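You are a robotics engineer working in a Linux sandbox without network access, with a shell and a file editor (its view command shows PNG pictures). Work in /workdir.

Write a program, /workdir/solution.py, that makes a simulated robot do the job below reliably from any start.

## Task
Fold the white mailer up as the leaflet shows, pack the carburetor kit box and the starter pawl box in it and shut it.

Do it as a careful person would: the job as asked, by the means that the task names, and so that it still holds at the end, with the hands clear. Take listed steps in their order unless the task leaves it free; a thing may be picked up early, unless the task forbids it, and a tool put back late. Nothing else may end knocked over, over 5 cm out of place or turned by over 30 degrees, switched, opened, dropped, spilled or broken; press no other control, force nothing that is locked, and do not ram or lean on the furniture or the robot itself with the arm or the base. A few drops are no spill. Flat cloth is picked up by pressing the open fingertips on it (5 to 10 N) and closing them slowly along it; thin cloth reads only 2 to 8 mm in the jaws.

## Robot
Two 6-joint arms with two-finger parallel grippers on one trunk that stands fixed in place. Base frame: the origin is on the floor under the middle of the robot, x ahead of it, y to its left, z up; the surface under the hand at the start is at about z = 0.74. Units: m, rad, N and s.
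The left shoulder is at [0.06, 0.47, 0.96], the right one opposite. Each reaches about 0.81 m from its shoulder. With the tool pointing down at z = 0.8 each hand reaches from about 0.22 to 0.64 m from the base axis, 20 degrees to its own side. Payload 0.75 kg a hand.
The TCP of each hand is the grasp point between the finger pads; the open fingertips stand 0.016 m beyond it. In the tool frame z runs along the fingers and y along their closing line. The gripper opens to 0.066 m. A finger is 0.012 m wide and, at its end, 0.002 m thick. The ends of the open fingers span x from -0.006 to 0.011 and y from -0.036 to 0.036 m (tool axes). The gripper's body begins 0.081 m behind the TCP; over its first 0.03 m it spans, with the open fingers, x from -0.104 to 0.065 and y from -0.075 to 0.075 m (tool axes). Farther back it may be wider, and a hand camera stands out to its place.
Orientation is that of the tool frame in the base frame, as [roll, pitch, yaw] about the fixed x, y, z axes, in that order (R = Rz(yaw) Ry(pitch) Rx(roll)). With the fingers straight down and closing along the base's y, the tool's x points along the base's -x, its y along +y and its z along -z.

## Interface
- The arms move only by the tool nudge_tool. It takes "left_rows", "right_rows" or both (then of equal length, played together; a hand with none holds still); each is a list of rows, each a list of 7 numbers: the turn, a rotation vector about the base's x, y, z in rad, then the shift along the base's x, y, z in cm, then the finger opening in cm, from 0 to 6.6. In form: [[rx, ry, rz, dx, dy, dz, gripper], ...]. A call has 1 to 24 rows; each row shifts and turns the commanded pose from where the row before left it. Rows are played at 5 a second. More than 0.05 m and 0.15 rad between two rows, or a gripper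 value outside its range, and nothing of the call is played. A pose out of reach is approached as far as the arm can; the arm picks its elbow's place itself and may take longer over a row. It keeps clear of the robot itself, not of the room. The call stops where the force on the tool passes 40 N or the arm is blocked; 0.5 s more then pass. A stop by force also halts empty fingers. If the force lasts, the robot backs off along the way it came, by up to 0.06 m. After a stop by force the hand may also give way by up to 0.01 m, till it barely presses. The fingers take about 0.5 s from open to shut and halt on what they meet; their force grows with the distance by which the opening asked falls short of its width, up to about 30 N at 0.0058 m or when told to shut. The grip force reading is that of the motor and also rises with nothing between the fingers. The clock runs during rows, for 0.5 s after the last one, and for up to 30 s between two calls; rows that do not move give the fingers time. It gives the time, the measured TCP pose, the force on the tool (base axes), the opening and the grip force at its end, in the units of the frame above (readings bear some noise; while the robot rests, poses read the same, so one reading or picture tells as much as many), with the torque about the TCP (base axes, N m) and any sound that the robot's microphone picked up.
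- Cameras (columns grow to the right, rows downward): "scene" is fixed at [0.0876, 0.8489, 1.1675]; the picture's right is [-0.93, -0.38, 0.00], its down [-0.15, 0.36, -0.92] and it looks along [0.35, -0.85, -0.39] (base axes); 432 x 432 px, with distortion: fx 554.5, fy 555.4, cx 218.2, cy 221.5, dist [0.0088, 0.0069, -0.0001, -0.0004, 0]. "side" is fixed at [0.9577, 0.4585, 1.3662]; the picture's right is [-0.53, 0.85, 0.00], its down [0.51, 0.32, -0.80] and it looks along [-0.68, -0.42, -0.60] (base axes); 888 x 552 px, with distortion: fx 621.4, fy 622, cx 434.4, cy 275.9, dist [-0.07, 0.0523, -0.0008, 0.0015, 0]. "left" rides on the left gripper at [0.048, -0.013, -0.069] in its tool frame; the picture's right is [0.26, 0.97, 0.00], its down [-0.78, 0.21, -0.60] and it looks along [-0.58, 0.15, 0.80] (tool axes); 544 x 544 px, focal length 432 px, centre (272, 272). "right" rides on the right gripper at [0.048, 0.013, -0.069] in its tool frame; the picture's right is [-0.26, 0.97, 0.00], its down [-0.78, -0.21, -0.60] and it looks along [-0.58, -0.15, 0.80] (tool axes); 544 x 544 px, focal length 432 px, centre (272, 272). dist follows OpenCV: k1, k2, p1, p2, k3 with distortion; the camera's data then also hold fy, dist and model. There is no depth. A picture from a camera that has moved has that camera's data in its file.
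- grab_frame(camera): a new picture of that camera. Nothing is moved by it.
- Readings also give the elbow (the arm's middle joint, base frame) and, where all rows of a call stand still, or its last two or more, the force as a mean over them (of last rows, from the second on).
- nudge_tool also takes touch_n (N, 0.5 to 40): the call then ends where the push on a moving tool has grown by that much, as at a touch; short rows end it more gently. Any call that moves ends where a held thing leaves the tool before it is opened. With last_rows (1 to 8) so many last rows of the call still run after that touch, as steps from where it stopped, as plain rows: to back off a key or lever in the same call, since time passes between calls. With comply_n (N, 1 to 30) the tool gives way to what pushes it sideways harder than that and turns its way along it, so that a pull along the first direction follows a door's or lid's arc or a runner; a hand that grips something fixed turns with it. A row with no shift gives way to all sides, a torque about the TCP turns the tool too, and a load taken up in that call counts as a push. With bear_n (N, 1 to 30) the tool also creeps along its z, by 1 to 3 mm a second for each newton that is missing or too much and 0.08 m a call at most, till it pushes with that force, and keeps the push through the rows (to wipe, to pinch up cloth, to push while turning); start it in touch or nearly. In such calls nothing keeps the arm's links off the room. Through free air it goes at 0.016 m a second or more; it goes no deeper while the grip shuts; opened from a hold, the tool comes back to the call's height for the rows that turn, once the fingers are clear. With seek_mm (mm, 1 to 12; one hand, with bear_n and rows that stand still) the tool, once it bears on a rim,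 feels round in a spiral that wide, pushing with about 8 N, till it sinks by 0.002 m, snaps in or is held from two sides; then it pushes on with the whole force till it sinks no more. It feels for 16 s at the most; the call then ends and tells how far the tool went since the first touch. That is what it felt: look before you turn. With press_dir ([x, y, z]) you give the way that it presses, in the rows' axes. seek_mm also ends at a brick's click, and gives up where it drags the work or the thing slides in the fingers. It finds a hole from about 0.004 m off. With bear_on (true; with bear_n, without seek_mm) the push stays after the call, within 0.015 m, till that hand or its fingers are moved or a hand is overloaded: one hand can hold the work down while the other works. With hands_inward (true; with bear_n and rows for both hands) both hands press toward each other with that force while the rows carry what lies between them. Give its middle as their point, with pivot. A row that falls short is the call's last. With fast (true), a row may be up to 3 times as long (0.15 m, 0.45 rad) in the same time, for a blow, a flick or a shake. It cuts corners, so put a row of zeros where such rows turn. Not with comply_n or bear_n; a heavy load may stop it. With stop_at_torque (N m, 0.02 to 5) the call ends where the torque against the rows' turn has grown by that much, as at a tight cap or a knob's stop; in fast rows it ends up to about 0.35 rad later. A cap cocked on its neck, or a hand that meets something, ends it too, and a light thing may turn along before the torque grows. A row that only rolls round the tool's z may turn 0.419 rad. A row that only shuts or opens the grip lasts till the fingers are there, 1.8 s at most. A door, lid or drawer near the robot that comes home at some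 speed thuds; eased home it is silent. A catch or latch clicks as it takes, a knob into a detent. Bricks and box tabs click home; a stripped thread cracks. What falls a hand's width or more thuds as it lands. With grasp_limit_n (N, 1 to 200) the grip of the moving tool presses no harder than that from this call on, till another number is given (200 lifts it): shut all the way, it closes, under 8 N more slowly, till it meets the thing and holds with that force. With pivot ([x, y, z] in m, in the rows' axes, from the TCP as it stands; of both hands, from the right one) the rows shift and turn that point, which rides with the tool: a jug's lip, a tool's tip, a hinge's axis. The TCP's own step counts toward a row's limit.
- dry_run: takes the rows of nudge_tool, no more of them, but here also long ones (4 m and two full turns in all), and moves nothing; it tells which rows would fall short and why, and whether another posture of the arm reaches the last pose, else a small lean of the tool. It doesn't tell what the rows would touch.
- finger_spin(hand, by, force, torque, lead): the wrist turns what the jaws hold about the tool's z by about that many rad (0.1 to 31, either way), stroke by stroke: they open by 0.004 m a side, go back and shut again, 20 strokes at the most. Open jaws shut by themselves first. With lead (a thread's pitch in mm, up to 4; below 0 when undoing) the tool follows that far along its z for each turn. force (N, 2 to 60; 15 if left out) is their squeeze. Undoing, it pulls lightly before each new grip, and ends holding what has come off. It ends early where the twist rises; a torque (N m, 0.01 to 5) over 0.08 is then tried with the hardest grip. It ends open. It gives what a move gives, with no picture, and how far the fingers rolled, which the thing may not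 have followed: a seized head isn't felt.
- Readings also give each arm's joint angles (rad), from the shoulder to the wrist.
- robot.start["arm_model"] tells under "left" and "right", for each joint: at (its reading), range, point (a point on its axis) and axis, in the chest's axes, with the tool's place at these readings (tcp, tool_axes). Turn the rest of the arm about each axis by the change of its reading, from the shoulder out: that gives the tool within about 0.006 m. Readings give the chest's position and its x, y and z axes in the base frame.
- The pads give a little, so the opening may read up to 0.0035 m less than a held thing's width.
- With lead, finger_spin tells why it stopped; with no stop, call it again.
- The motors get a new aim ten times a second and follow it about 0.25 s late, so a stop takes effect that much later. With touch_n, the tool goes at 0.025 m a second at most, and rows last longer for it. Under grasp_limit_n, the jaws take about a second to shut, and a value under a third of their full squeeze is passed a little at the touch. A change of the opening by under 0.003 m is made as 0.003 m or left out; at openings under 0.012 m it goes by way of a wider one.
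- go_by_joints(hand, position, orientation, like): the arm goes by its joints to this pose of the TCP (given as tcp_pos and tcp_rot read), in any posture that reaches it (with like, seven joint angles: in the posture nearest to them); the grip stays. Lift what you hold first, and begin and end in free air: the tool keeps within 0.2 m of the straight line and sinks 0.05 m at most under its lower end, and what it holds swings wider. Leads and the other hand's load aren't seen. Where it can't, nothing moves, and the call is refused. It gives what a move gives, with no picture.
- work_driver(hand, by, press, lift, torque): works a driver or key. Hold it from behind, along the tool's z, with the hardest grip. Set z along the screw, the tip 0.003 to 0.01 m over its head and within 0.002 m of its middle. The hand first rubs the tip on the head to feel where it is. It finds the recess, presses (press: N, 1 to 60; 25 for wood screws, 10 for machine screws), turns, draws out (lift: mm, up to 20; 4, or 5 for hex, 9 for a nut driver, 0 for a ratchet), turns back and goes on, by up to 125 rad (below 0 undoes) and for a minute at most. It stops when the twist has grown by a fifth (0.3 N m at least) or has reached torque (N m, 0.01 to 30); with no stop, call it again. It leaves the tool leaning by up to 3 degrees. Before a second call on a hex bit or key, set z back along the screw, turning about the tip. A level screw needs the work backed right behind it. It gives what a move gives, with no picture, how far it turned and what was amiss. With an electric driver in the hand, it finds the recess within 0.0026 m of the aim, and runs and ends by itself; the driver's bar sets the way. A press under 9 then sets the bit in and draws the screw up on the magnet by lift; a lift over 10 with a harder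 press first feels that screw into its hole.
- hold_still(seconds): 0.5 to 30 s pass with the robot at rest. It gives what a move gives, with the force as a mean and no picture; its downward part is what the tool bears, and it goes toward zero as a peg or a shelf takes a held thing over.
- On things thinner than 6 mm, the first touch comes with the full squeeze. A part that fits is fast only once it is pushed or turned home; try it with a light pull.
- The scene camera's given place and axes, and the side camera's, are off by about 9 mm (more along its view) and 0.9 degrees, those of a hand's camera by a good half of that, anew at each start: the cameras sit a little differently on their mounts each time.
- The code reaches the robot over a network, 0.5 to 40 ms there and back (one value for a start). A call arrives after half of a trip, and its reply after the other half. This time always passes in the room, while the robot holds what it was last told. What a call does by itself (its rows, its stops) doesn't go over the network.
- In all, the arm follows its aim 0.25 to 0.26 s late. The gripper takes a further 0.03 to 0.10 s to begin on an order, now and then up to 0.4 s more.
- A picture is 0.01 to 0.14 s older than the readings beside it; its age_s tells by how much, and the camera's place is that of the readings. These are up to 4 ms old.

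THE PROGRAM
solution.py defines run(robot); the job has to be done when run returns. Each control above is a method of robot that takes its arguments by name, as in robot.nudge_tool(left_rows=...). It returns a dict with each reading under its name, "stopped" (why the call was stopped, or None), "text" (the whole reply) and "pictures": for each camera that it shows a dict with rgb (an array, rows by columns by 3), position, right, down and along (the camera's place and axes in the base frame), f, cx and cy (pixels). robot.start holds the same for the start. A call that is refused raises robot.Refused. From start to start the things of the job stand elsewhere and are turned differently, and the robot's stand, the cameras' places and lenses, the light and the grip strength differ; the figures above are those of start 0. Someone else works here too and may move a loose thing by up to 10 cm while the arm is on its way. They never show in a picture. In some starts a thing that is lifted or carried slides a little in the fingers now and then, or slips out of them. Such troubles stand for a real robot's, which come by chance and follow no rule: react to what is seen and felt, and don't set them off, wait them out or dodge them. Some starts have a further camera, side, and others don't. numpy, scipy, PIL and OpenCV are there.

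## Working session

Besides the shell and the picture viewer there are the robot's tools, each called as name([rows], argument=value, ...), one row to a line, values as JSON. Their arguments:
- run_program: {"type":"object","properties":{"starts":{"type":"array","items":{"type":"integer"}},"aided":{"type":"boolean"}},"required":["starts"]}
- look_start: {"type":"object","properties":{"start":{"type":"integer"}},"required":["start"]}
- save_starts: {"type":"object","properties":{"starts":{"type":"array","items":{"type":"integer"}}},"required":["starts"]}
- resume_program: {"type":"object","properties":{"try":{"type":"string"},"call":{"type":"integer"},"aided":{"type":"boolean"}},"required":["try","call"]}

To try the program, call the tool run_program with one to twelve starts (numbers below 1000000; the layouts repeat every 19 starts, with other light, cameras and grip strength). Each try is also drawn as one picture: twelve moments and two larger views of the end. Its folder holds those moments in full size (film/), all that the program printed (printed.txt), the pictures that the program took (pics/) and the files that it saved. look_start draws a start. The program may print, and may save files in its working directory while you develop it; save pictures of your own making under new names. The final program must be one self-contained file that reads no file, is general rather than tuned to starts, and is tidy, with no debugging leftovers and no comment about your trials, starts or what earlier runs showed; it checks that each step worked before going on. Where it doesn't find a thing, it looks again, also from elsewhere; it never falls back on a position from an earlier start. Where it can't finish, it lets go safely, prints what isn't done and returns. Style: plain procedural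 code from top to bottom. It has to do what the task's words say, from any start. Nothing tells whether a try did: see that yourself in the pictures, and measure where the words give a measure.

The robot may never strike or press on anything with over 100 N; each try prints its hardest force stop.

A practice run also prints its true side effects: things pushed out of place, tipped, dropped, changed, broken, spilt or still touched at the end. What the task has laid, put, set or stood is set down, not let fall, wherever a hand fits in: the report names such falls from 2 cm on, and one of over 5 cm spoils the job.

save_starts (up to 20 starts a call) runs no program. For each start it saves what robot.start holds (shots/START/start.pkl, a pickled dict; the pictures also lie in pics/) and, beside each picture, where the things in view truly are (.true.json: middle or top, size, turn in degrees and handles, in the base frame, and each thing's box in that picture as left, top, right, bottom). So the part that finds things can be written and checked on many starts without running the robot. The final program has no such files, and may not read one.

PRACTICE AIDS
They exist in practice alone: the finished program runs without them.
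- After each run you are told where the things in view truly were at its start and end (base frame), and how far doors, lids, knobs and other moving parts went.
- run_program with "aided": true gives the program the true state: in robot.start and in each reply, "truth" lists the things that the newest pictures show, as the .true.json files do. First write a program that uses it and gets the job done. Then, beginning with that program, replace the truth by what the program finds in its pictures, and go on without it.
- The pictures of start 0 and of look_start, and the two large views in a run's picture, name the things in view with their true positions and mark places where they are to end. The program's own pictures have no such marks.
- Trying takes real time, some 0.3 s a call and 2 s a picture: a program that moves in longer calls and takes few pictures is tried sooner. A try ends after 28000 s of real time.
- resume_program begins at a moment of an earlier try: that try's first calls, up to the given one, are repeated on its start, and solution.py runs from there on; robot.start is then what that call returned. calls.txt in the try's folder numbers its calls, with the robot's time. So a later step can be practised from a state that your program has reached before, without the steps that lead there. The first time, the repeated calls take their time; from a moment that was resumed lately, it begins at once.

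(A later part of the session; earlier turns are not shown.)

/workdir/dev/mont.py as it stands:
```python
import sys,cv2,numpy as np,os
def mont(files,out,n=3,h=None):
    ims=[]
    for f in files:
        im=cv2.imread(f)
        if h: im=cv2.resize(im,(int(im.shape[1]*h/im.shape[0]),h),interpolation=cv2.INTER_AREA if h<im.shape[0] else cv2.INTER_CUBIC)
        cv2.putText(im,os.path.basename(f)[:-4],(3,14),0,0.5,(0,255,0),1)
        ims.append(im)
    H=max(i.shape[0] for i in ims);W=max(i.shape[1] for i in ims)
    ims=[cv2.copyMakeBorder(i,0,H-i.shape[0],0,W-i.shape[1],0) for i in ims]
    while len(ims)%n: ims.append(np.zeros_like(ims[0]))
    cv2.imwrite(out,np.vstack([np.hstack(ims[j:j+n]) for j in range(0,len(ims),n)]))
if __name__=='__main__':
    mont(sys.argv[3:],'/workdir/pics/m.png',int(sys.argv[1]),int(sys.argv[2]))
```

View /workdir/pics/m.png

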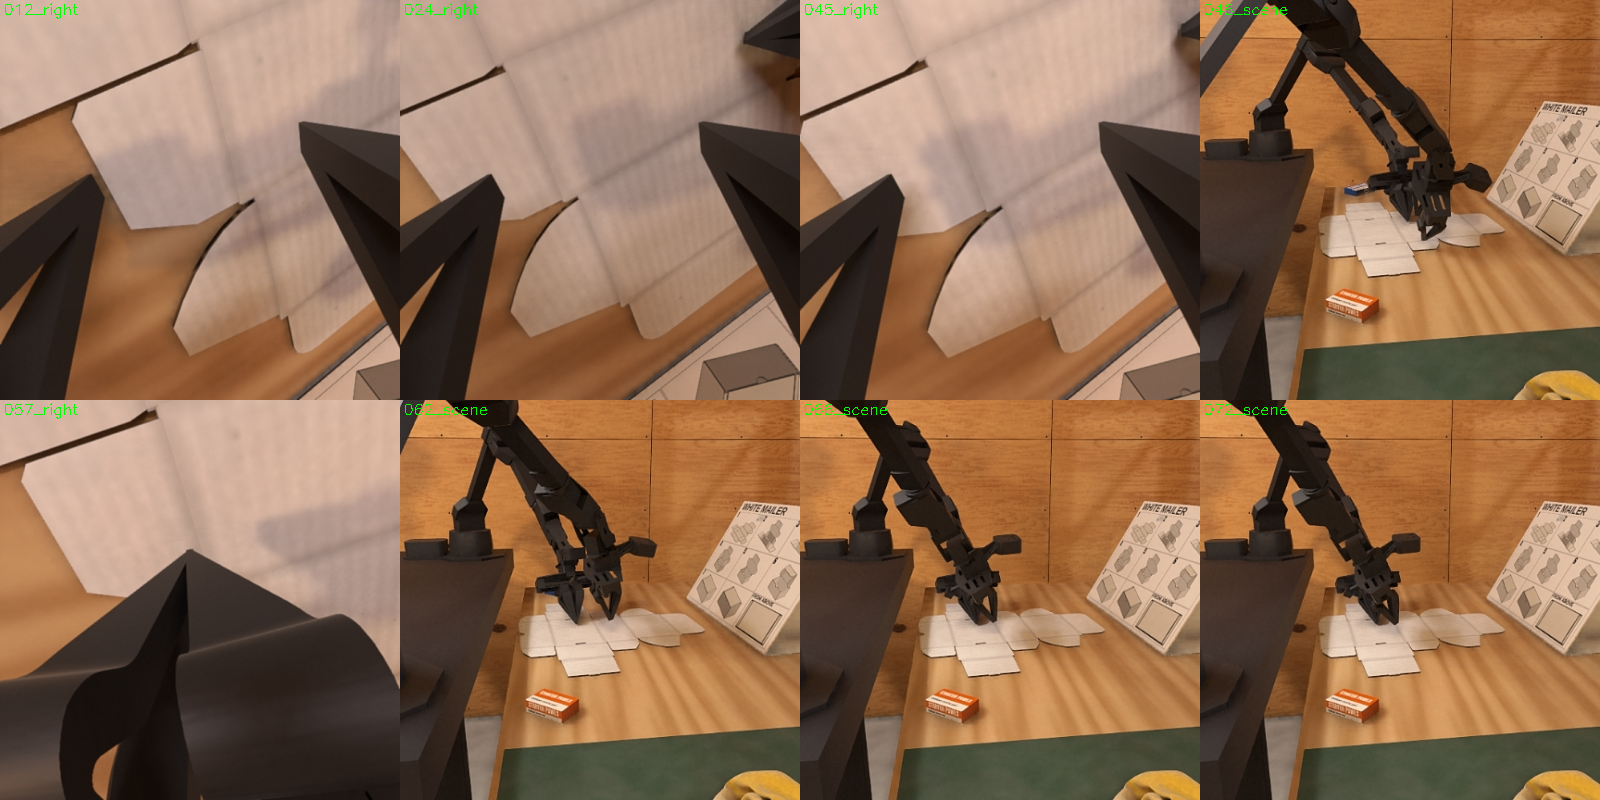

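```bash
cd /workdir; ls; ls runs src dev; wc -l src/*.py dev/*.py; cat src/a_base.py
```

```text
dev
pics
runs
shots
solution.py
src
start0
dev:
__pycache__
cal1.py
cal2.py
cal3.py
cal_15.pkl
exp.py
fing.py
fric.py
geo0.py
kin.py
lib.py
model.py
mont.py
mv.py
rect0.py
show.sh
t_search.py
t_top.py

runs:
002_start0
003_start0
004_start15
005_start15
006_start15
007_start1
007_start15
008_start15
009_start15
010_start15

src:
a_base.py
b_model.py
c_see.py
d_cal.py
  214 src/a_base.py
   85 src/b_model.py
  220 src/c_see.py
   67 src/d_cal.py
   23 dev/cal1.py
   40 dev/cal2.py
   41 dev/cal3.py
   36 dev/exp.py
   52 dev/fing.py
   13 dev/fric.py
   19 dev/geo0.py
   52 dev/kin.py
   11 dev/lib.py
   74 dev/model.py
   14 dev/mont.py
   64 dev/mv.py
   26 dev/rect0.py
    8 dev/t_search.py
   15 dev/t_top.py
 1074 total
import cv2
import numpy as np
from scipy.ndimage import map_coordinates
from scipy.optimize import least_squares
from scipy.spatial.transform import Rotation

# ---------------------------------------------------------------- figures

TABLE = 0.74
CARD = 0.0028
SIDE = {"left": 1, "right": -1}
EX, EY, EZ = np.eye(3)

UPPER_ARM, FOREARM, HAND = np.hypot(0.3, 0.06), 0.3, 0.1997
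TIP = np.array([0.0036, 0.0, 0.016])  # middle of the fingers' ends, from the TCP
FRICTION = np.array([4.5, 9.5, 6.5, 1.5, 2.0, 1.5]) * 1e-3  # how far each joint trails its aim
OPEN = 66.0

NOW = {}  # the robot, its last reply and what is known of the mailer
ARM = {}  # per hand: command, grip and calibration


class Stuck(Exception):
    """A step that cannot be finished."""


# ---------------------------------------------------------------- geometry

def unit(v):
    v = np.asarray(v, float)
    return v / np.linalg.norm(v)


def rot(v):
    return cv2.Rodrigues(np.asarray(v, float))[0]


def rotvec(R):
    return Rotation.from_matrix(R).as_rotvec()


def turn(axis, degrees):
    return rot(np.asarray(axis, float) * np.radians(degrees))


def tilted(azimuth, tilt, spin=0.0):
    """Tool axes: leaning by tilt from straight down, pointing toward azimuth, spun about z."""
    return turn(EZ, azimuth) @ turn(EY, 180 - tilt) @ turn(EZ, spin)


def shoulder(hand):
    return np.array([0.06, 0.47 * SIDE[hand], 0.96])


def forward(hand, q):
    """TCP pose for six joint angles."""
    s = -SIDE[hand]
    R = rot(EZ * s * q[0]) @ rot(EY * q[1])
    p = shoulder(hand) + R @ [0.06, 0, 0.3]
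    R = R @ rot(EY * q[2]) @ rot(EZ * s * q[3])
    p = p + R[:, 2] * FOREARM
    R = R @ rot(EY * q[4]) @ rot(EZ * s * q[5])
    return p + R[:, 2] * HAND, R


def inverse(hand, p, R):
    """Joint angles for a TCP pose; the arm is stretched out where the pose is too far."""
    s = -SIDE[hand]
    w = p - HAND * R[:, 2] - shoulder(hand)
    d = min(np.linalg.norm(w), UPPER_ARM + FOREARM - 1e-5)
    heading, crank = np.arctan2(w[1], w[0]), np.arctan2(0.06, 0.3)
    lift = np.arctan2(np.hypot(w[0], w[1]), w[2]) - crank
    lift -= np.arccos((UPPER_ARM ** 2 + d * d - FOREARM ** 2) / (2 * UPPER_ARM * d))
    elbow = np.pi + crank - np.arccos((UPPER_ARM ** 2 + FOREARM ** 2 - d * d) / (2 * UPPER_ARM * FOREARM))
    M = (rot(EZ * heading) @ rot(EY * (lift + elbow))).T @ R
    return np.array([s * heading, lift, elbow, s * np.arctan2(M[1, 2], M[0, 2]),
                     np.arccos(np.clip(M[2, 2], -1, 1)), s * np.arctan2(M[2, 1], -M[2, 0])])


def tip_from_joints(hand, q, cal=None):
    """True fingertip pose for joint readings. cal: joint offsets, shoulder shift, tool shift."""
    cal = ARM[hand]["cal"] if cal is None else cal
    p, R = forward(hand, q + cal[:6])
    return p + cal[6:9] + R @ (TIP + cal[9:12]), R


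def joints_for_tip(hand, pose):
    cal = ARM[hand]["cal"]
    p, R = pose
    return inverse(hand, p - cal[6:9] - R @ (TIP + cal[9:12]), R) - cal[:6]


def read_pose(hand, reply):
    return np.array(reply[hand + "_tcp_pos"]), Rotation.from_euler("xyz", reply[hand + "_tcp_rot"]).as_matrix()


def joints(hand):
    return inverse(hand, *read_pose(hand, NOW["reply"]))


def tip(hand):
    return tip_from_joints(hand, joints(hand))


def reachable(hand, pose):
    q = joints_for_tip(hand, pose)
    return q[2] > 0.5 and abs(q[3]) < 2.6 and 0.2 < q[4] < 2.1 and abs(q[5]) < 2.95


def blend(a, b, t):
    return a[0] + (b[0] - a[0]) * t, rot(rotvec(b[1] @ a[1].T) * t) @ a[1]


# ---------------------------------------------------------------- moving

def begin(robot):
    NOW.update(robot=robot, reply=robot.start, sounds=[])
    for hand in SIDE:
        ARM[hand] = dict(cal=np.zeros(15), grip=round(robot.start[hand + "_finger_gap"] * 1000, 1))
        restart_command(hand)


def restart_command(hand):
    """The robot's command is the measured pose at the start and after a stop."""
    arm = ARM[hand]
    arm.update(command=read_pose(hand, NOW["reply"]), aim=joints(hand), goal=tip(hand), way=np.zeros(6))
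    arm.setdefault("sag", np.array([0, 0.008, 0.004, 0, 0, 0]))


def play(paths, grips=None, free=False, **options):
    """Play one fingertip pose a row, leading each joint by its friction. True if not stopped.

    After a move in free air the joints' sag is learnt from where they came to rest.
    """
    count = len(next(iter(paths.values())))
    for first in range(0, count, 24):
        rows = {}
        for hand, path in paths.items():
            arm = ARM[hand]
            rows[hand + "_rows"] = []
            for i in range(first, min(first + 24, count)):
                if grips and hand in grips:
                    arm["grip"] = float(np.broadcast_to(grips[hand], count)[i])
                q = joints_for_tip(hand, path[i])
                arm["way"] = np.clip(arm["way"] + (q - arm["aim"]) / 0.001, -1, 1)
                p, R = forward(hand, q - arm["sag"] + arm["way"] * FRICTION)
                spin, shift = rotvec(R @ arm["command"][1].T), p - arm["command"][0]
                spin *= min(1, 0.148 / (np.linalg.norm(spin) + 1e-9))
                shift *= min(1, 0.049 / (np.linalg.norm(shift) + 1e-9))
                rows[hand + "_rows"].append([*map(float, spin), *map(float, shift * 100), arm["grip"] / 10])
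                arm.update(aim=q, goal=path[i], command=(arm["command"][0] + shift, rot(spin) @ arm["command"][1]))
        reply = NOW["reply"] = NOW["robot"].nudge_tool(**rows, **options)
        short = [hand for hand in paths if any(key.startswith(hand + " hand out of reach") for key in reply)]
        if reply["stopped"] or short:
            for hand in paths:
                restart_command(hand)
            return False
    if free:
        for hand in paths:
            arm = ARM[hand]
            arm["aim"] = joints(hand)
            arm["sag"] = arm["aim"] - inverse(hand, *arm["command"]) + arm["way"] * FRICTION
    return True


def spaced(hand, poses, step):
    """Distance along a chain of poses from the hand's last goal on, in rows of step mm."""
    chain = [ARM[hand]["goal"]] + poses
    return [max(np.linalg.norm(b[0] - a[0]) * 1000 / step, np.linalg.norm(rotvec(b[1] @ a[1].T)) / 0.1)
            for a, b in zip(chain, chain[1:])]


def move(step=15.0, grips=None, free=False, options=None, **goals):
    """Straight lines through each hand's pose or list of poses, both hands in step."""
    goals = {hand: goal if isinstance(goal, list) else [goal] for hand, goal in goals.items()}
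    legs = max(len(poses) for poses in goals.values())
    goals = {hand: poses + poses[-1:] * (legs - len(poses)) for hand, poses in goals.items()}
    counts = np.ceil(np.max([spaced(hand, poses, step) for hand, poses in goals.items()], axis=0) + 1e-6)
    paths = {}
    for hand, poses in goals.items():
        chain = [ARM[hand]["goal"]] + poses
        paths[hand] = [blend(a, b, k / n) for a, b, n in zip(chain, chain[1:], counts) for k in np.arange(1, n + 1)]
    return play(paths, grips, free, **(options or {}))


def fly(grips=None, **goals):
    """Through free air, joint by joint, so that the wrist turns the way that it can."""
    ends = {hand: (joints_for_tip(hand, ARM[hand]["goal"]), joints_for_tip(hand, goal)) for hand, goal in goals.items()}
    count = 2
    for hand, (a, b) in ends.items():
        poses = [tip_from_joints(hand, a + (b - a) * t) for t in np.linspace(0, 1, 9)]
        for u, v in zip(poses, poses[1:]):
            count = max(count, int(8 * max(np.linalg.norm(u[0] - v[0]) / 0.03,
                                           np.linalg.norm(rotvec(u[1] @ v[1].T)) / 0.115)) + 1)
    ease = list(np.arange(1, count) / count) + [1 - 0.3 / count, 1]
    return play({hand: [tip_from_joints(hand, a + (b - a) * t) for t in ease] for hand, (a, b) in ends.items()},
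                grips, free=True)


def settle(*hands, within=0.001):
    """In free air: correct until the fingertips are where they were sent."""
    for _ in range(3):
        off = [hand for hand in hands if np.linalg.norm(tip(hand)[0] - ARM[hand]["goal"][0]) > within]
        if not off:
            return
        play({hand: [ARM[hand]["goal"]] * 2 for hand in off}, free=True)


def grip(rows=3, options=None, **openings):
    play({hand: [ARM[hand]["goal"]] * rows for hand in openings}, openings, **(options or {}))


def gap(hand):
    return NOW["reply"][hand + "_finger_gap"] * 1000
```

```bash
cd /workdir; cat src/b_model.py src/c_see.py src/d_cal.py
```

```text
# ---------------------------------------------------------------- the mailer's shape

def mirrored(points, sx=1, sy=1):
    points = [(x * sx, y * sy) for x, y in points]
    return points if sx * sy > 0 else points[::-1]


def blank_panels():
    """name: (parent, point on the crease, its axis, outline), in mm on the flat blank.

    X runs to the right along the floor, Y toward the lid.
    """
    ear = [(85, 55), (128, 55), (131.5, 58.5), (131.5, 102.5), (107, 117.5), (85, 118.7)]
    panels = {
        "floor": (None, (0, 0), (1, 0), [(-88.2, -51.5), (88.2, -51.5), (88.2, 51.5), (-88.2, 51.5)]),
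        "front": ("floor", (0, -51.5), (-1, 0), [(-85, -120.5), (-10, -120.5), (-7, -113.8), (0, -111), (7, -113.8),
                                                 (10, -120.5), (85, -120.5), (85, -51.5), (-85, -51.5)]),
        "back": ("floor", (0, 51.5), (1, 0), [(-85, 51.5), (85, 51.5), (85, 120.7), (-85, 120.7)]),
        "lid": ("back", (0, 120.7), (1, 0), [(-77, 120.7), (77, 120.7), (77, 220.1), (-77, 220.1)]),
        "flap": ("lid", (0, 220.1), (1, 0), [(-72, 220.1), (72, 220.1), (70, 262), (67.5, 272), (60, 279.5), (50, 282),
                                             (-50, 282), (-60, 279.5), (-67.5, 272), (-70, 262)])}
    for hand, side in SIDE.items():
        s = -side
        for name, parent, x, outline in (
                ("front ear", "front", 85, mirrored(ear, 1, -1)),
                ("back ear", "back", 85, ear),
                ("outer", "floor", 88.2, [(88.2, -53), (157.3, -53), (157.3, 53), (88.2, 53)]),
                ("top", hand + " outer", 157.3, [(157.3, -49.5), (164.1, -49.3), (164.1, 49.3), (157.3, 49.5)]),
                ("inner", hand + " top", 164.1, [(164.1, -49.3), (231.5, -46.2), (231.5, -9), (234.3, -8), (234.3, 8),
                                                 (231.5, 9), (231.5, 46.2), (164.1, 49.3)]),
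                ("wing", "lid", 77, [(77, 123), (86, 124), (96, 127.5), (108, 134), (122, 146.5), (136, 164.5),
                                     (136, 191.5), (77, 213.5)])):
            panels[hand + " " + name] = (parent, (x * s, 0), (0, -s), mirrored(outline, s))
    return panels


PANELS = blank_panels()


def panel_frames(place, folds):
    """Each panel's (R, t) from the flat blank (m, z = 0 in mid card) to the base frame."""
    frames = {"floor": (rot(EZ * place[2]), np.array([place[0], place[1], TABLE + CARD / 2]))}
    for name, (parent, point, axis, _) in PANELS.items():
        if parent:
            R0, t0 = frames[parent]
            point, R = np.array([*point, 0]) / 1000, turn([*axis, 0], folds.get(name, 0))
            frames[name] = (R0 @ R, t0 + R0 @ (point - R @ point))
    return frames


def blank_outline(step):
    """Points (m) on the flat blank's rim, with their outward normals."""
    polygons = [np.array(panel[3], np.float32) for panel in PANELS.values()]
    points, normals = [], []
    for polygon in polygons:
        for a, b in zip(polygon, np.roll(polygon, -1, 0)):
            length = np.linalg.norm(b - a)
            normal, count = np.array([b[1] - a[1], a[0] - b[0]]) / length, max(int(length / step), 1)
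            for t in (np.arange(count) + 0.5) / count:
                p = a + (b - a) * t
                beyond = tuple(map(float, p + normal * 5))
                if length > 3 and all(cv2.pointPolygonTest(other, beyond, False) < 0 for other in polygons):
                    points.append([*p / 1000, CARD / 2])
                    normals.append([*normal, 0])
    return np.array(points), np.array(normals)


RIM, RIM_OUT = blank_outline(5)


def at(x, y, z):
    """Base-frame point for mm in the mailer's frame, z from the table."""
    place = NOW["place"]
    return np.array([place[0], place[1], TABLE]) + rot(EZ * place[2]) @ np.array([x, y, z]) / 1000


def pose_at(point, axes):
    """Fingertip pose from a point (mm) and tool axes in the mailer's frame."""
    return at(*point), rot(EZ * NOW["place"][2]) @ axes


def in_mailer(p):
    return (p - at(0, 0, 0)) @ rot(EZ * NOW["place"][2]) * 1000


# ---------------------------------------------------------------- cameras

def camera_as_read(picture):
    axes = np.c_[picture["right"], picture["down"], picture["along"]]
    return np.array(picture["position"], float), Rotation.from_matrix(axes).as_matrix()


def project(points, camera, picture):
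    local = (points - camera[0]) @ camera[1]
    depth = np.maximum(local[..., 2], 1e-3)
    x, y = local[..., 0] / depth, local[..., 1] / depth
    if "dist" in picture:
        k1, k2, p1, p2, k3 = picture["dist"]
        r = np.minimum(x * x + y * y, 1.2)
        m = 1 + k1 * r + k2 * r * r + k3 * r ** 3
        x, y = x * m + 2 * p1 * x * y + p2 * (r + 2 * x * x), y * m + p1 * (r + 2 * y * y) + 2 * p2 * x * y
    return np.stack([x * picture["f"] + picture["cx"] - 0.5,
                     y * picture.get("fy", picture["f"]) + picture["cy"] - 0.5], -1)


def sample(image, uv):
    return map_coordinates(image, [uv[..., 1], uv[..., 0]], order=1, mode="nearest")


def inside(uv, picture, margin=3):
    height, width = picture["rgb"].shape[:2]
    return (uv.min(-1) > margin) & (uv[..., 0] < width - 1 - margin) & (uv[..., 1] < height - 1 - margin)


def nominal_mount(hand):
    """The hand camera's pose in the fingertip frame, as designed."""
    s = SIDE[hand]
    axes = np.c_[[0.256 * s, 0.9666, 0], [-0.7757, 0.2056 * s, -0.5967], [-0.5768, 0.1528 * s, 0.8024]]
    return np.array([0.0478, -0.0127 * s, -0.0692]) - TIP, Rotation.from_matrix(axes).as_matrix()


def hand_camera(hand, q, cal=None):
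    cal = ARM[hand]["cal"] if cal is None else cal
    p, R = tip_from_joints(hand, q, cal)
    place, axes = ARM[hand]["mount"]
    return p + R @ place, R @ rot(cal[12:15]) @ axes


def snap(name):
    """A new picture; a hand's picture carries the joint readings and the finger opening."""
    picture = dict(NOW["robot"].grab_frame(camera=name)["pictures"][name], name=name)
    if name in SIDE:
        picture.update(joints=joints(name), gap=gap(name))
    return picture


def camera_of(picture):
    if picture["name"] in SIDE:
        return hand_camera(picture["name"], picture["joints"])
    return NOW.get(picture["name"]) or camera_as_read(picture)


def strongest_steps(image, uv, normals, reach, skip=None):
    """Along each normal, where the image falls most steeply, and by how much."""
    s = np.arange(-reach - 2, reach + 2.1, 0.5)
    spots = uv[:, None] + normals[:, None] * s[None, :, None]
    values = sample(image, spots)
    fall, s = values[:, :-4] - values[:, 4:], s[2:-2]
    if skip is not None:
        fall[sample(skip, spots)[:, 2:-2] > 0] = 0
    best = np.argmax(fall * (1 - 0.3 * np.abs(s) / (reach + 2)), 1)
    top = fall[np.arange(len(best)), best]
    weight = np.maximum(fall - 0.6 * top[:, None], 0) * (np.abs(np.arange(len(s)) - best[:, None]) < 5)
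    return uv + normals * ((weight * s).sum(1) / (weight.sum(1) + 1e-9))[:, None], top


def finger_edges(picture, mount):
    """Pixels on the fingers' outlines near their ends, with outward normals."""
    corners = np.array([[8.5, 2.3, 0], [16.6, 19.8, -40], [8.5, 0, 0], [-1.3, 0, 0], [-15.7, 4.1, -40]])
    points, normals = [], []
    for s in (-1, 1):
        ends = (corners + [-TIP[0] * 1000, picture["gap"] / 2, 0]) * [1, s, 1] / 1000
        for a, b, sign, count in ((0, 1, 1, 12), (2, 3, -1, 6), (3, 4, -1, 12)):
            uv = project(ends[a] + (ends[b] - ends[a]) * np.linspace(0.1, 0.8, count)[:, None], mount, picture)
            along = unit(uv[-1] - uv[0])
            points.append(uv)
            normals.append(np.tile(np.array([along[1], -along[0]]) * s * sign, (count, 1)))
    return np.vstack(points), np.vstack(normals)


def fit_mount(hand, pictures):
    """Where the camera sits on the hand, from the open fingers' outlines in its pictures."""
    place, axes = nominal_mount(hand)
    picture = pictures[0]
    red = np.percentile([p["rgb"][..., 0] for p in pictures], 75, axis=0)
    dark = -cv2.GaussianBlur(np.minimum(red, 130).astype(np.float32), (0, 0), 0.8)
    x = np.zeros(6)

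    def mount(x):
        return place + x[:3] * 0.004, rot(x[3:] * 0.007) @ axes

    for reach in (70, 50, 30, 15, 8, 4, 3):
        uv, normals = finger_edges(picture, mount(x))
        found, fall = strongest_steps(dark, uv, normals, reach)
        good = (fall > 12) & inside(uv, picture)
        x = least_squares(lambda x: np.r_[((finger_edges(picture, mount(x))[0] - found) * normals).sum(1)[good]
                                          / max(reach / 6, 0.5), x], x, loss="soft_l1").x
    ARM[hand]["mount"] = mount(x)


def finger_mask(picture):
    """Where the picture's own fingers may be."""
    mask = np.zeros(picture["rgb"].shape[:2], np.uint8)
    if picture["name"] in SIDE:
        body = np.array([[-6.5, -1, 1.5], [6.5, -1, 1.5], [-6.5, 4, 1.5], [6.5, 4, 1.5], [-24, 2, -50], [18, 2, -50],
                         [-24, 26, -50], [18, 26, -50], [-33, 2, -75], [20, 2, -62], [-33, 36, -75], [20, 36, -62]])
        for s in (-1, 1):
            uv = project((body + [0, picture["gap"] / 2, 0]) * [1, s, 1] / 1000, ARM[picture["name"]]["mount"], picture)
            cv2.fillConvexPoly(mask, cv2.convexHull(np.clip(uv, -5000, 5000).astype(np.int32)), 1)
    return mask


def from_above(picture, camera, xs, ys, height):
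    """The picture laid on a level plane (rows along ys, columns along xs), and where it is valid."""
    gx, gy = np.meshgrid(xs, ys)
    points = np.dstack([gx, gy, np.full_like(gx, height)])
    uv = project(points, camera, picture).astype(np.float32)
    rgb = cv2.remap(cv2.GaussianBlur(picture["rgb"], (0, 0), 0.8), uv[..., 0], uv[..., 1], cv2.INTER_LINEAR)
    hidden = cv2.remap(finger_mask(picture), uv[..., 0], uv[..., 1], cv2.INTER_NEAREST)
    ahead = (points - camera[0]) @ camera[1][:, 2] > 0.02
    return rgb.astype(np.float32), inside(uv, picture) & ahead & (hidden == 0)


# ---------------------------------------------------------------- the flat blank

def search_blank(picture, camera, near=None):
    """The flat blank's place (x, y, yaw) whose rim best parts pale card from brown wood."""
    cell = 0.004
    xs, ys = np.arange(-0.15, 0.9, cell), np.arange(-0.7, 0.7, cell)
    rgb, valid = from_above(picture, camera, xs, ys, TABLE + CARD)
    valid &= rgb[..., 0] > 45
    pale = np.log((rgb[..., 2] + 6) / (rgb[..., 0] + 6))
    weight = cv2.GaussianBlur(valid.astype(np.float32), (0, 0), 1.5)
    pale = cv2.GaussianBlur(pale * valid, (0, 0), 1.5) / (weight + 1e-3)
    slope = np.dstack([cv2.Sobel(pale, -1, 1, 0), cv2.Sobel(pale, -1, 0, 1)]) / 8
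    slope *= ((weight > 0.8) / np.maximum(np.linalg.norm(slope, axis=2), 0.05))[..., None]
    half, best = 75, (-1.0, None)
    yaws = np.arange(-180, 180, 3.0) if near is None else np.degrees(near[2]) + np.arange(-21, 22, 3.0)
    gx, gy = np.meshgrid(xs[half:-half], ys[half:-half])
    allowed = gx > 0.12 if near is None else np.hypot(gx - near[0], gy - near[1]) < 0.13
    for yaw in yaws:
        R = turn(EZ, yaw)
        spots = np.round((RIM @ R.T)[:, :2] / cell).astype(int) + half
        pattern = np.zeros((2 * half + 1, 2 * half + 1, 2), np.float32)
        pattern[spots[:, 1], spots[:, 0]] = -(RIM_OUT @ R.T)[:, :2]
        score = cv2.matchTemplate(slope.astype(np.float32), pattern, cv2.TM_CCORR) * allowed / len(RIM)
        k = np.unravel_index(score.argmax(), score.shape)
        if score[k] > best[0]:
            best = (float(score[k]), np.array([gx[k], gy[k], np.radians(yaw)]))
    return best


def fit_camera_to_blank(picture, camera, place, reaches=(30, 20, 12, 8, 5, 4, 3)):
    """The camera's pose in the blank's frame, its covariance and the count of rim points that fit."""
    R, t = panel_frames(place, {})["floor"]
    start = (R.T @ (camera[0] - t), R.T @ camera[1])
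    rgb = picture["rgb"].astype(np.float32)
    blue = cv2.GaussianBlur(np.log(rgb[..., 2] + 8), (0, 0), 0.8)
    skip = finger_mask(picture) | cv2.dilate((cv2.blur(rgb[..., 0], (3, 3)) < 40).astype(np.uint8), np.ones((5, 5)))
    x = np.zeros(6)

    def moved(x):
        return start[0] + x[:3], rot(x[3:]) @ start[1]

    for reach in reaches:
        uv = project(RIM, moved(x), picture)
        along = project(RIM + np.cross(EZ, RIM_OUT) * 1e-3, moved(x), picture) - uv
        normals = -np.c_[along[:, 1], -along[:, 0]] / (np.linalg.norm(along, axis=1)[:, None] + 1e-9)
        facing = ((moved(x)[0] - RIM) * RIM_OUT).sum(1) > 0
        rim = RIM - np.outer(facing, EZ) * CARD * 0.3
        found, fall = strongest_steps(blue, uv, normals, reach, skip)
        seen = inside(uv, picture) & (sample(skip, uv) == 0)
        good = seen & (fall > 0.15)
        if good.sum() < 25:
            return None
        scale = max(reach / 6, 0.5) * np.where(facing[good], 3.0, 1.0)
        fit = least_squares(lambda x: np.r_[((project(rim[good], moved(x), picture) - found[good])
                                             * normals[good]).sum(1) / scale, x[:3] / 0.02, x[3:] / 0.08],
                            x, loss="cauchy", x_scale=[0.01] * 3 + [0.03] * 3)
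        x = fit.x
    fitting = int((np.abs(fit.fun[:-6]) < 2.5).sum())
    if fitting < 0.6 * seen.sum():
        return None
    return moved(x), np.linalg.inv(fit.jac.T @ fit.jac) * 4, fitting


def fit_arms(views, place):
    """Both arms' calibration and the blank's place, from pictures with known poses over the blank."""
    spread = np.array([0.02] * 3 + [0.07] * 3 + [0.005] * 3 + [0.001] * 3 + [0.005] * 3)
    weights = [np.linalg.inv(np.linalg.cholesky(cov + np.diag([4e-4 ** 2] * 3 + [1.5e-3 ** 2] * 3)))
               for _, _, cov in views]

    def unpack(x):
        both = np.r_[np.zeros(6), x[30:33] * 0.005, np.zeros(6)]
        return ({"left": x[:15] * spread + both, "right": x[15:30] * spread + both},
                place + x[33:] * [0.05, 0.05, 0.2])

    def errors(x):
        cals, where = unpack(x)
        R, t = rot(EZ * where[2]), np.array([where[0], where[1], TABLE + CARD / 2])
        out = [x]
        for (picture, seen, _), weight in zip(views, weights):
            p, axes = hand_camera(picture["name"], picture["joints"], cals[picture["name"]])
            out.append(weight @ np.r_[R.T @ (p - t) - seen[0], rotvec(R.T @ axes @ seen[1].T)])
        return np.concatenate(out)

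    x = least_squares(errors, np.zeros(36), max_nfev=8).x
    fit = least_squares(errors, x, loss="soft_l1", f_scale=2.0, max_nfev=25)
    cals, NOW["place"] = unpack(fit.x)
    for hand in SIDE:
        ARM[hand]["cal"] = cals[hand]
        ARM[hand]["goal"] = tip_from_joints(hand, ARM[hand]["aim"])
    return np.linalg.norm(fit.fun[36:].reshape(-1, 6), axis=1)


# ---------------------------------------------------------------- first look and calibration

def park_pose(hand):
    return np.array([0.32, 0.36 * SIDE[hand], 0.97]), tilted(-20 * SIDE[hand], 0)


def heading(hand, point):
    d = point - shoulder(hand)
    return np.degrees(np.arctan2(d[1], d[0]))


def view_pose(hand, target, axes, distance):
    """The fingertip pose with these axes whose camera looks at target from that distance."""
    place, camera_axes = ARM[hand]["mount"]
    return target - axes @ camera_axes[:, 2] * distance - axes @ place, axes


def hand_points(pose, opening=OPEN):
    """Corners of the fingers and the gripper's body."""
    half = opening / 2
    corners = [[x, s * (half + y), z] for s in (-1, 1)
               for x, y, z in ((-5, 2, 0), (5, 2, 0), (-30, 30, -68), (18, 30, -68))]
    corners += [[x, s * y, z] for s in (-1, 1)
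                for x, y, z in ((-30, 75, -97), (62, 40, -97), (20, 75, -97), (-108, 25, -97), (-108, 25, -150))]
    return pose[0] + np.array(corners) / 1000 @ pose[1].T


def roomy(hand, pose):
    """In reach, and clear of the robot's own platform and of the leaflet."""
    points = hand_points(pose)
    rise = np.maximum(points[:, 2] - TABLE, 0)
    return (reachable(hand, pose) and np.all((points[:, 0] > 0.185) | (points[:, 2] > 0.87))
            and np.all(points[:, 0] < 0.56 + 0.3 * rise))


def calibrate():
    """Find the flat blank, and learn from pictures of it where the hands truly are."""
    for hand in SIDE:
        ARM[hand]["mount"] = nominal_mount(hand)
    fly(grips={hand: OPEN for hand in SIDE}, **{hand: park_pose(hand) for hand in SIDE})
    fixed = [snap(name) for name in ("scene", "side") if name in NOW["robot"].start["pictures"]]
    score, NOW["place"] = max((search_blank(p, camera_of(p)) for p in fixed), key=lambda found: found[0])
    views = []
    for hand, s in SIDE.items():
        pictures = []
        for veer, tilt, spin, distance in ((0, 0, 0, 0.36), (-25, 25, 90, 0.33), (25, 42, 130, 0.3), (20, 30, 60, 0.24),
                                           (0, 10, -45, 0.24), (25, 25, -90, 0.33), (-25, 42, -130, 0.3),
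                                           (0, 30, -110, 0.22)):
            for back in (0, 0.04, 0.08, 0.12):
                target = at(0, 45, 0) + [0, s * back, 0]
                pose = view_pose(hand, target, tilted(heading(hand, target) + veer * s, tilt, spin * s), distance)
                if roomy(hand, pose):
                    fly(**{hand: pose})
                    pictures.append(snap(hand))
                    break
        fly(**{hand: park_pose(hand)})
        fit_mount(hand, pictures)
        for picture in pictures:
            camera = camera_of(picture)
            place = search_blank(picture, camera, NOW["place"])[1]
            fit = fit_camera_to_blank(picture, camera, place)
            if fit:
                views.append((picture, fit[0], fit[1]))
    NOW["views"] = views
    return fit_arms(views, NOW["place"])
```

```bash
cd /workdir; cat dev/lib.py dev/exp.py dev/show.sh solution.py; ls start0/pics
```

```text
import glob as _g
for _f in sorted(_g.glob('/workdir/src/[a-y]_*.py')): exec(compile(open(_f).read(),_f,'exec'),globals())
import pickle,json,os,time
np.set_printoptions(suppress=True,linewidth=200,precision=3)
TN={'front wall':'front','back wall':'back','lid':'lid','tuck flap':'flap'}
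for _w in SIDE: TN.update({_w+' front ear':_w+' front ear',_w+' back ear':_w+' back ear',_w+' outer wall':_w+' outer',_w+' wall top':_w+' top',_w+' inner wall':_w+' inner',_w+' lid wing':_w+' wing'})
def truth_of(things):
    th={t['name']:t for t in things}; m=th.get('white mailer')
    return (np.array([*m['centre'][:2],np.radians(m['yaw'])]) if m else None),{TN[n[13:]]:t['now'] for n,t in th.items() if 'now' in t},th
def shot_truth(i):
    return truth_of([t for f in _g.glob(f'/workdir/shots/{i}/pics/*.true.json') for t in json.load(open(f))['things']])
from lib import *
import lib
LOG=open('log.txt','w')
def pr(*a):
    print(*[np.round(x,1).tolist() if isinstance(x,np.ndarray) else (round(float(x),3) if isinstance(x,(float,np.floating)) else x) for x in a],file=LOG,flush=True)
def short(n): return ''.join(w[0] for w in n.split()).upper() if ' ' in n else n
def T(*names):
    pl,f,th=truth_of(NOW['reply']['truth'])
    s=' '.join(f'{short(n)}={v:.0f}' for n,v in f.items() if (not names and abs(v)>1.5) or any(k in n for k in names))
    if pl is not None:
        d=in_mailer(np.array(th['white mailer']['centre'])+[*NOW['toff'][:2],0]); s+=f" |d {d[0]:.0f} {d[1]:.0f} {d[2]:.0f} {np.degrees(pl[2]-NOW['place'][2]):.0f} t{th['white mailer']['tilt']}"
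    return s
def H(h): 
    r=NOW['reply']; p=in_mailer(tip(h)[0]); g=in_mailer(ARM[h]['goal'][0])
    return f"{h[0]}:({p[0]:.0f},{p[1]:.0f},{p[2]:.1f}) e({p[0]-g[0]:.0f},{p[1]-g[1]:.0f},{p[2]-g[2]:.0f}) F{np.round(np.array(r[h+'_wrist_force'])@rot(EZ*NOW['place'][2])).astype(int).tolist()}".replace(', ',',')+(' STOP '+r['stopped'][:60] if r['stopped'] else '')
def setup(robot,tag):
    begin(robot); fn=f'/workdir/dev/cal_{tag}.pkl'
    if os.path.exists(fn):
        c=pickle.load(open(fn,'rb'))
        for h in SIDE: ARM[h].update(cal=c[h][0],mount=c[h][1]); restart_command(h)
        NOW['place']=c['place']
        fly(**{h:park_pose(h) for h in SIDE})
    else:
        e=calibrate(); pr('cal',e,NOW['place'].tolist()); 
        for h in SIDE: pr(h,ARM[h]['cal']*1000)
        pickle.dump(dict(place=NOW['place'],**{h:(ARM[h]['cal'],ARM[h]['mount']) for h in SIDE}),open(fn,'wb'))
    t=truth_of(robot.start['truth'])[0]; NOW['toff']=NOW['place']-t
def true_place():
    pl=truth_of(NOW['reply']['truth'])[0]; return pl+NOW['toff']

def finger(x,y,z,R,opening=66.0):
    """pose that puts the lower finger's end at x,y,z"""
    p,A=pose_at((x,y,z),R); return p+A[:,1]*opening/2000*np.sign(A[2,1]),A
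def FH(h,opening=66.0):
    p,A=tip(h); g,B=ARM[h]['goal']; s=np.sign(B[2,1]); p=in_mailer(p-A[:,1]*opening/2000*s); g=in_mailer(g-B[:,1]*opening/2000*s)
    return f"{h[0]}f:({p[0]:.0f},{p[1]:.0f},{p[2]:.1f}) e({p[0]-g[0]:.0f},{p[1]-g[1]:.0f},{p[2]-g[2]:.1f}) F{np.round(np.array(NOW['reply'][h+'_wrist_force'])@rot(EZ*NOW['place'][2])).astype(int).tolist()}".replace(', ',',')
#!/bin/bash
# usage: show.sh [n pics] [cols] [height]
d=$(ls -dt /workdir/runs/*/ | head -1); cd $d; echo $d; cat log.txt
[ -n "$1" ] && cd pics && python3 /workdir/dev/mont.py ${2:-3} ${3:-400} $(ls *.png | sort -n | tail -$1)
exit 0
import sys
sys.path.insert(0,'/workdir/dev')
from exp import *
def run(robot):
    setup(robot,'15')
    L=tilted(10,35,0)
    R=tilted(180,30,90)
    Y=82
    fly(grips={'left':0},left=pose_at((-40,Y,40),L),right=finger(136,Y,20,R))
    settle('left','right'); pr(H('left'),FH('right'))
    for z in (10,0):
        move(step=5,left=pose_at((-40,Y,z),L)); pr(H('left'))
    for z in (4,1):
        move(step=5,right=finger(136,Y,z,R)); pr(FH('right'))
    snap('right')
    for x,z in ((130,1),(125,1),(125,2)):
        move(step=2.5,right=finger(x,Y,z,R)); pr(x,z,FH('right'),T())
    for a in (10,20,30,40,50,60):
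        r=41; move(step=2.5,right=finger(85+r*np.cos(np.radians(a)),Y,1.5+r*np.sin(np.radians(a)),R)); pr(a,FH('right'),T())
    snap('right')
    move(step=5,right=finger(135,Y,50,R)); pr(T())
    for k in range(2): NOW['reply']=robot.hold_still(seconds=10); pr(T())
    move(step=5,right=finger(135,Y,10,R)); pr(T())
    for x in (120,110,100,90,85,80,76):
        move(step=5,right=finger(x,Y,15,R)); pr(x,FH('right'),T())
    move(step=5,right=finger(110,Y,15,R)); pr(T())
    for k in range(2): NOW['reply']=robot.hold_still(seconds=10); pr(T())
    snap('right');snap('scene')
    # pinch the ear, hold the floor, crank
    move(left=[pose_at((-40,Y,25),L),pose_at((-40,10,25),L),pose_at((-40,10,10),L)])
    move(step=5,left=pose_at((-40,10,-2),L))
    R=tilted(180,10,90)
    move(right=[finger(120,Y,50,R),pose_at((88,98,55),R)]); settle('right')
    move(step=5,right=pose_at((86,98,25),R)); pr(H('right'),T())
    grip(rows=6,right=0,options=dict(grasp_limit_n=8)); pr(gap('right'),NOW['reply']['right_grip_force'],H('right'),T())
    snap('right')
    for a in (10,20,35,50,65,80,90):
        v=turn(EX,a)@[86,98-51.5,25-1.4]+[0,51.5,1.4]
        move(step=5,right=pose_at(v,turn(EX,a*0.3)@R)); pr(a,H('right'),T())
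        if a==50: snap('scene')
    snap('scene')
    grip(right=30); pr(T())
    for k in range(2): NOW['reply']=robot.hold_still(seconds=10); pr(T())
    snap('scene')
000_left.json
000_left.png
000_right.json
000_right.png
000_scene.json
000_scene.png
000_side.json
000_side.png
```

View /workdir/start0/pics/000_side.png

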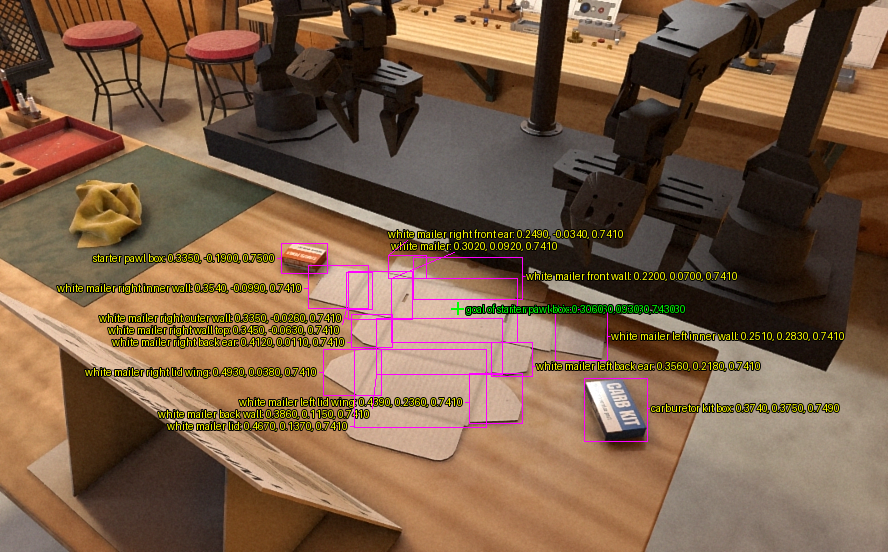

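```bash
cd /workdir; python3 - <<'E'
import json
for f in ['shots/15/pics/000_side.true.json']:
    import glob
    print(glob.glob('shots/15/pics/*'))
    d=json.load(open(glob.glob('shots/15/pics/*side.true.json')[0]))
    for t in d['things']: print({k:v for k,v in t.items() if k!='box'})
    print({k:v for k,v in d.items() if k!='things'})
E
ls pics | head -50
```

```text
['shots/15/pics/000_scene.png', 'shots/15/pics/000_left.json', 'shots/15/pics/000_left.png', 'shots/15/pics/000_side.true.json', 'shots/15/pics/000_scene.json', 'shots/15/pics/000_scene.true.json', 'shots/15/pics/000_right.true.json', 'shots/15/pics/000_right.png', 'shots/15/pics/000_left.true.json', 'shots/15/pics/000_side.json', 'shots/15/pics/000_right.json', 'shots/15/pics/000_side.png']
{'name': 'white mailer', 'centre': [0.347, -0.027, 0.741], 'size': [0.176, 0.103, 0.003], 'yaw': -86.0, 'tilt': 0, 'foot_top_z': [0.74, 0.743]}
{'name': 'carburetor kit box', 'centre': [0.329, 0.338, 0.749], 'size': [0.085, 0.052, 0.018], 'yaw': 42.0, 'tilt': 0, 'foot_top_z': [0.74, 0.758]}
{'name': 'white mailer inside', 'top': [0.351, -0.026, 0.743], 'size': [0.132, 0.076], 'yaw': -86.0}
{'name': 'starter pawl box', 'centre': [0.292, -0.367, 0.75], 'size': [0.065, 0.042, 0.02], 'yaw': -39.0, 'tilt': 0, 'foot_top_z': [0.74, 0.76]}
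{'name': 'white mailer right wall top', 'centre': [0.358, -0.187, 0.741], 'moves': 'turns', 'axis': [-1.0, -0.07, 0.0], 'pivot': [0.358, -0.184, 0.741], 'now': -0.0, 'shut_open': [90.0, 0.0]}
{'name': 'white mailer right outer wall', 'centre': [0.356, -0.149, 0.741], 'moves': 'turns', 'axis': [-1.0, -0.07, 0.0], 'pivot': [0.353, -0.115, 0.741], 'now': -0.0, 'shut_open': [90.0, 0.0]}
{'name': 'white mailer right inner wall', 'centre': [0.361, -0.224, 0.741], 'handles': [[0.363, -0.25, 0.741]], 'moves': 'turns', 'axis': [-1.0, -0.07, 0.0], 'pivot': [0.359, -0.19, 0.741], 'now': -0.0, 'shut_open': [90.0, 0.0]}
{'name': 'white mailer right back ear', 'centre': [0.439, -0.128, 0.741], 'handles': [[0.436, -0.145, 0.741]], 'moves': 'turns', 'axis': [-1.0, -0.07, 0.0], 'pivot': [0.439, -0.105, 0.741], 'now': 0.0, 'shut_open': [90.0, 0.0]}
{'name': 'white mailer right front ear', 'centre': [0.27, -0.14, 0.741], 'handles': [[0.275, -0.156, 0.741]], 'moves': 'turns', 'axis': [-1.0, -0.07, 0.0], 'pivot': [0.266, -0.117, 0.741], 'now': -0.0, 'shut_open': [90.0, 0.0]}
{'name': 'white mailer right lid wing', 'centre': [0.523, -0.117, 0.741], 'handles': [[0.535, -0.143, 0.741]], 'moves': 'turns', 'axis': [-1.0, -0.07, 0.0], 'pivot': [0.521, -0.091, 0.741], 'now': 0.0, 'shut_open': [90.0, 0.0]}
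{'name': 'white mailer left wall top', 'centre': [0.335, 0.134, 0.741], 'moves': 'turns', 'axis': [1.0, 0.07, 0.0], 'pivot': [0.336, 0.13, 0.741], 'now': -0.0, 'shut_open': [90.0, 0.0]}
{'name': 'white mailer left inner wall', 'centre': [0.333, 0.171, 0.741], 'handles': [[0.331, 0.197, 0.741]], 'moves': 'turns', 'axis': [1.0, 0.07, 0.0], 'pivot': [0.335, 0.137, 0.741], 'now': -0.0, 'shut_open': [90.0, 0.0]}
{'name': 'white mailer left outer wall', 'centre': [0.338, 0.096, 0.741], 'moves': 'turns', 'axis': [1.0, 0.07, 0.0], 'pivot': [0.341, 0.061, 0.741], 'now': -0.0, 'shut_open': [90.0, 0.0]}
{'name': 'white mailer back wall', 'centre': [0.433, -0.02, 0.741], 'moves': 'turns', 'axis': [0.07, -1.0, 0.0], 'pivot': [0.398, -0.023, 0.741], 'now': -0.0, 'shut_open': [90.0, 0.0]}
{'name': 'white mailer left front ear', 'centre': [0.255, 0.075, 0.741], 'handles': [[0.257, 0.092, 0.741]], 'moves': 'turns', 'axis': [1.0, 0.07, 0.0], 'pivot': [0.254, 0.052, 0.741], 'now': -0.0, 'shut_open': [90.0, 0.0]}
{'name': 'white mailer front wall', 'centre': [0.261, -0.033, 0.741], 'moves': 'turns', 'axis': [-0.07, 1.0, 0.0], 'pivot': [0.295, -0.03, 0.741], 'now': 0.0, 'shut_open': [90.0, 0.0]}
{'time_s': 0.0}
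all_scene.png
all_side.png
m.png
```

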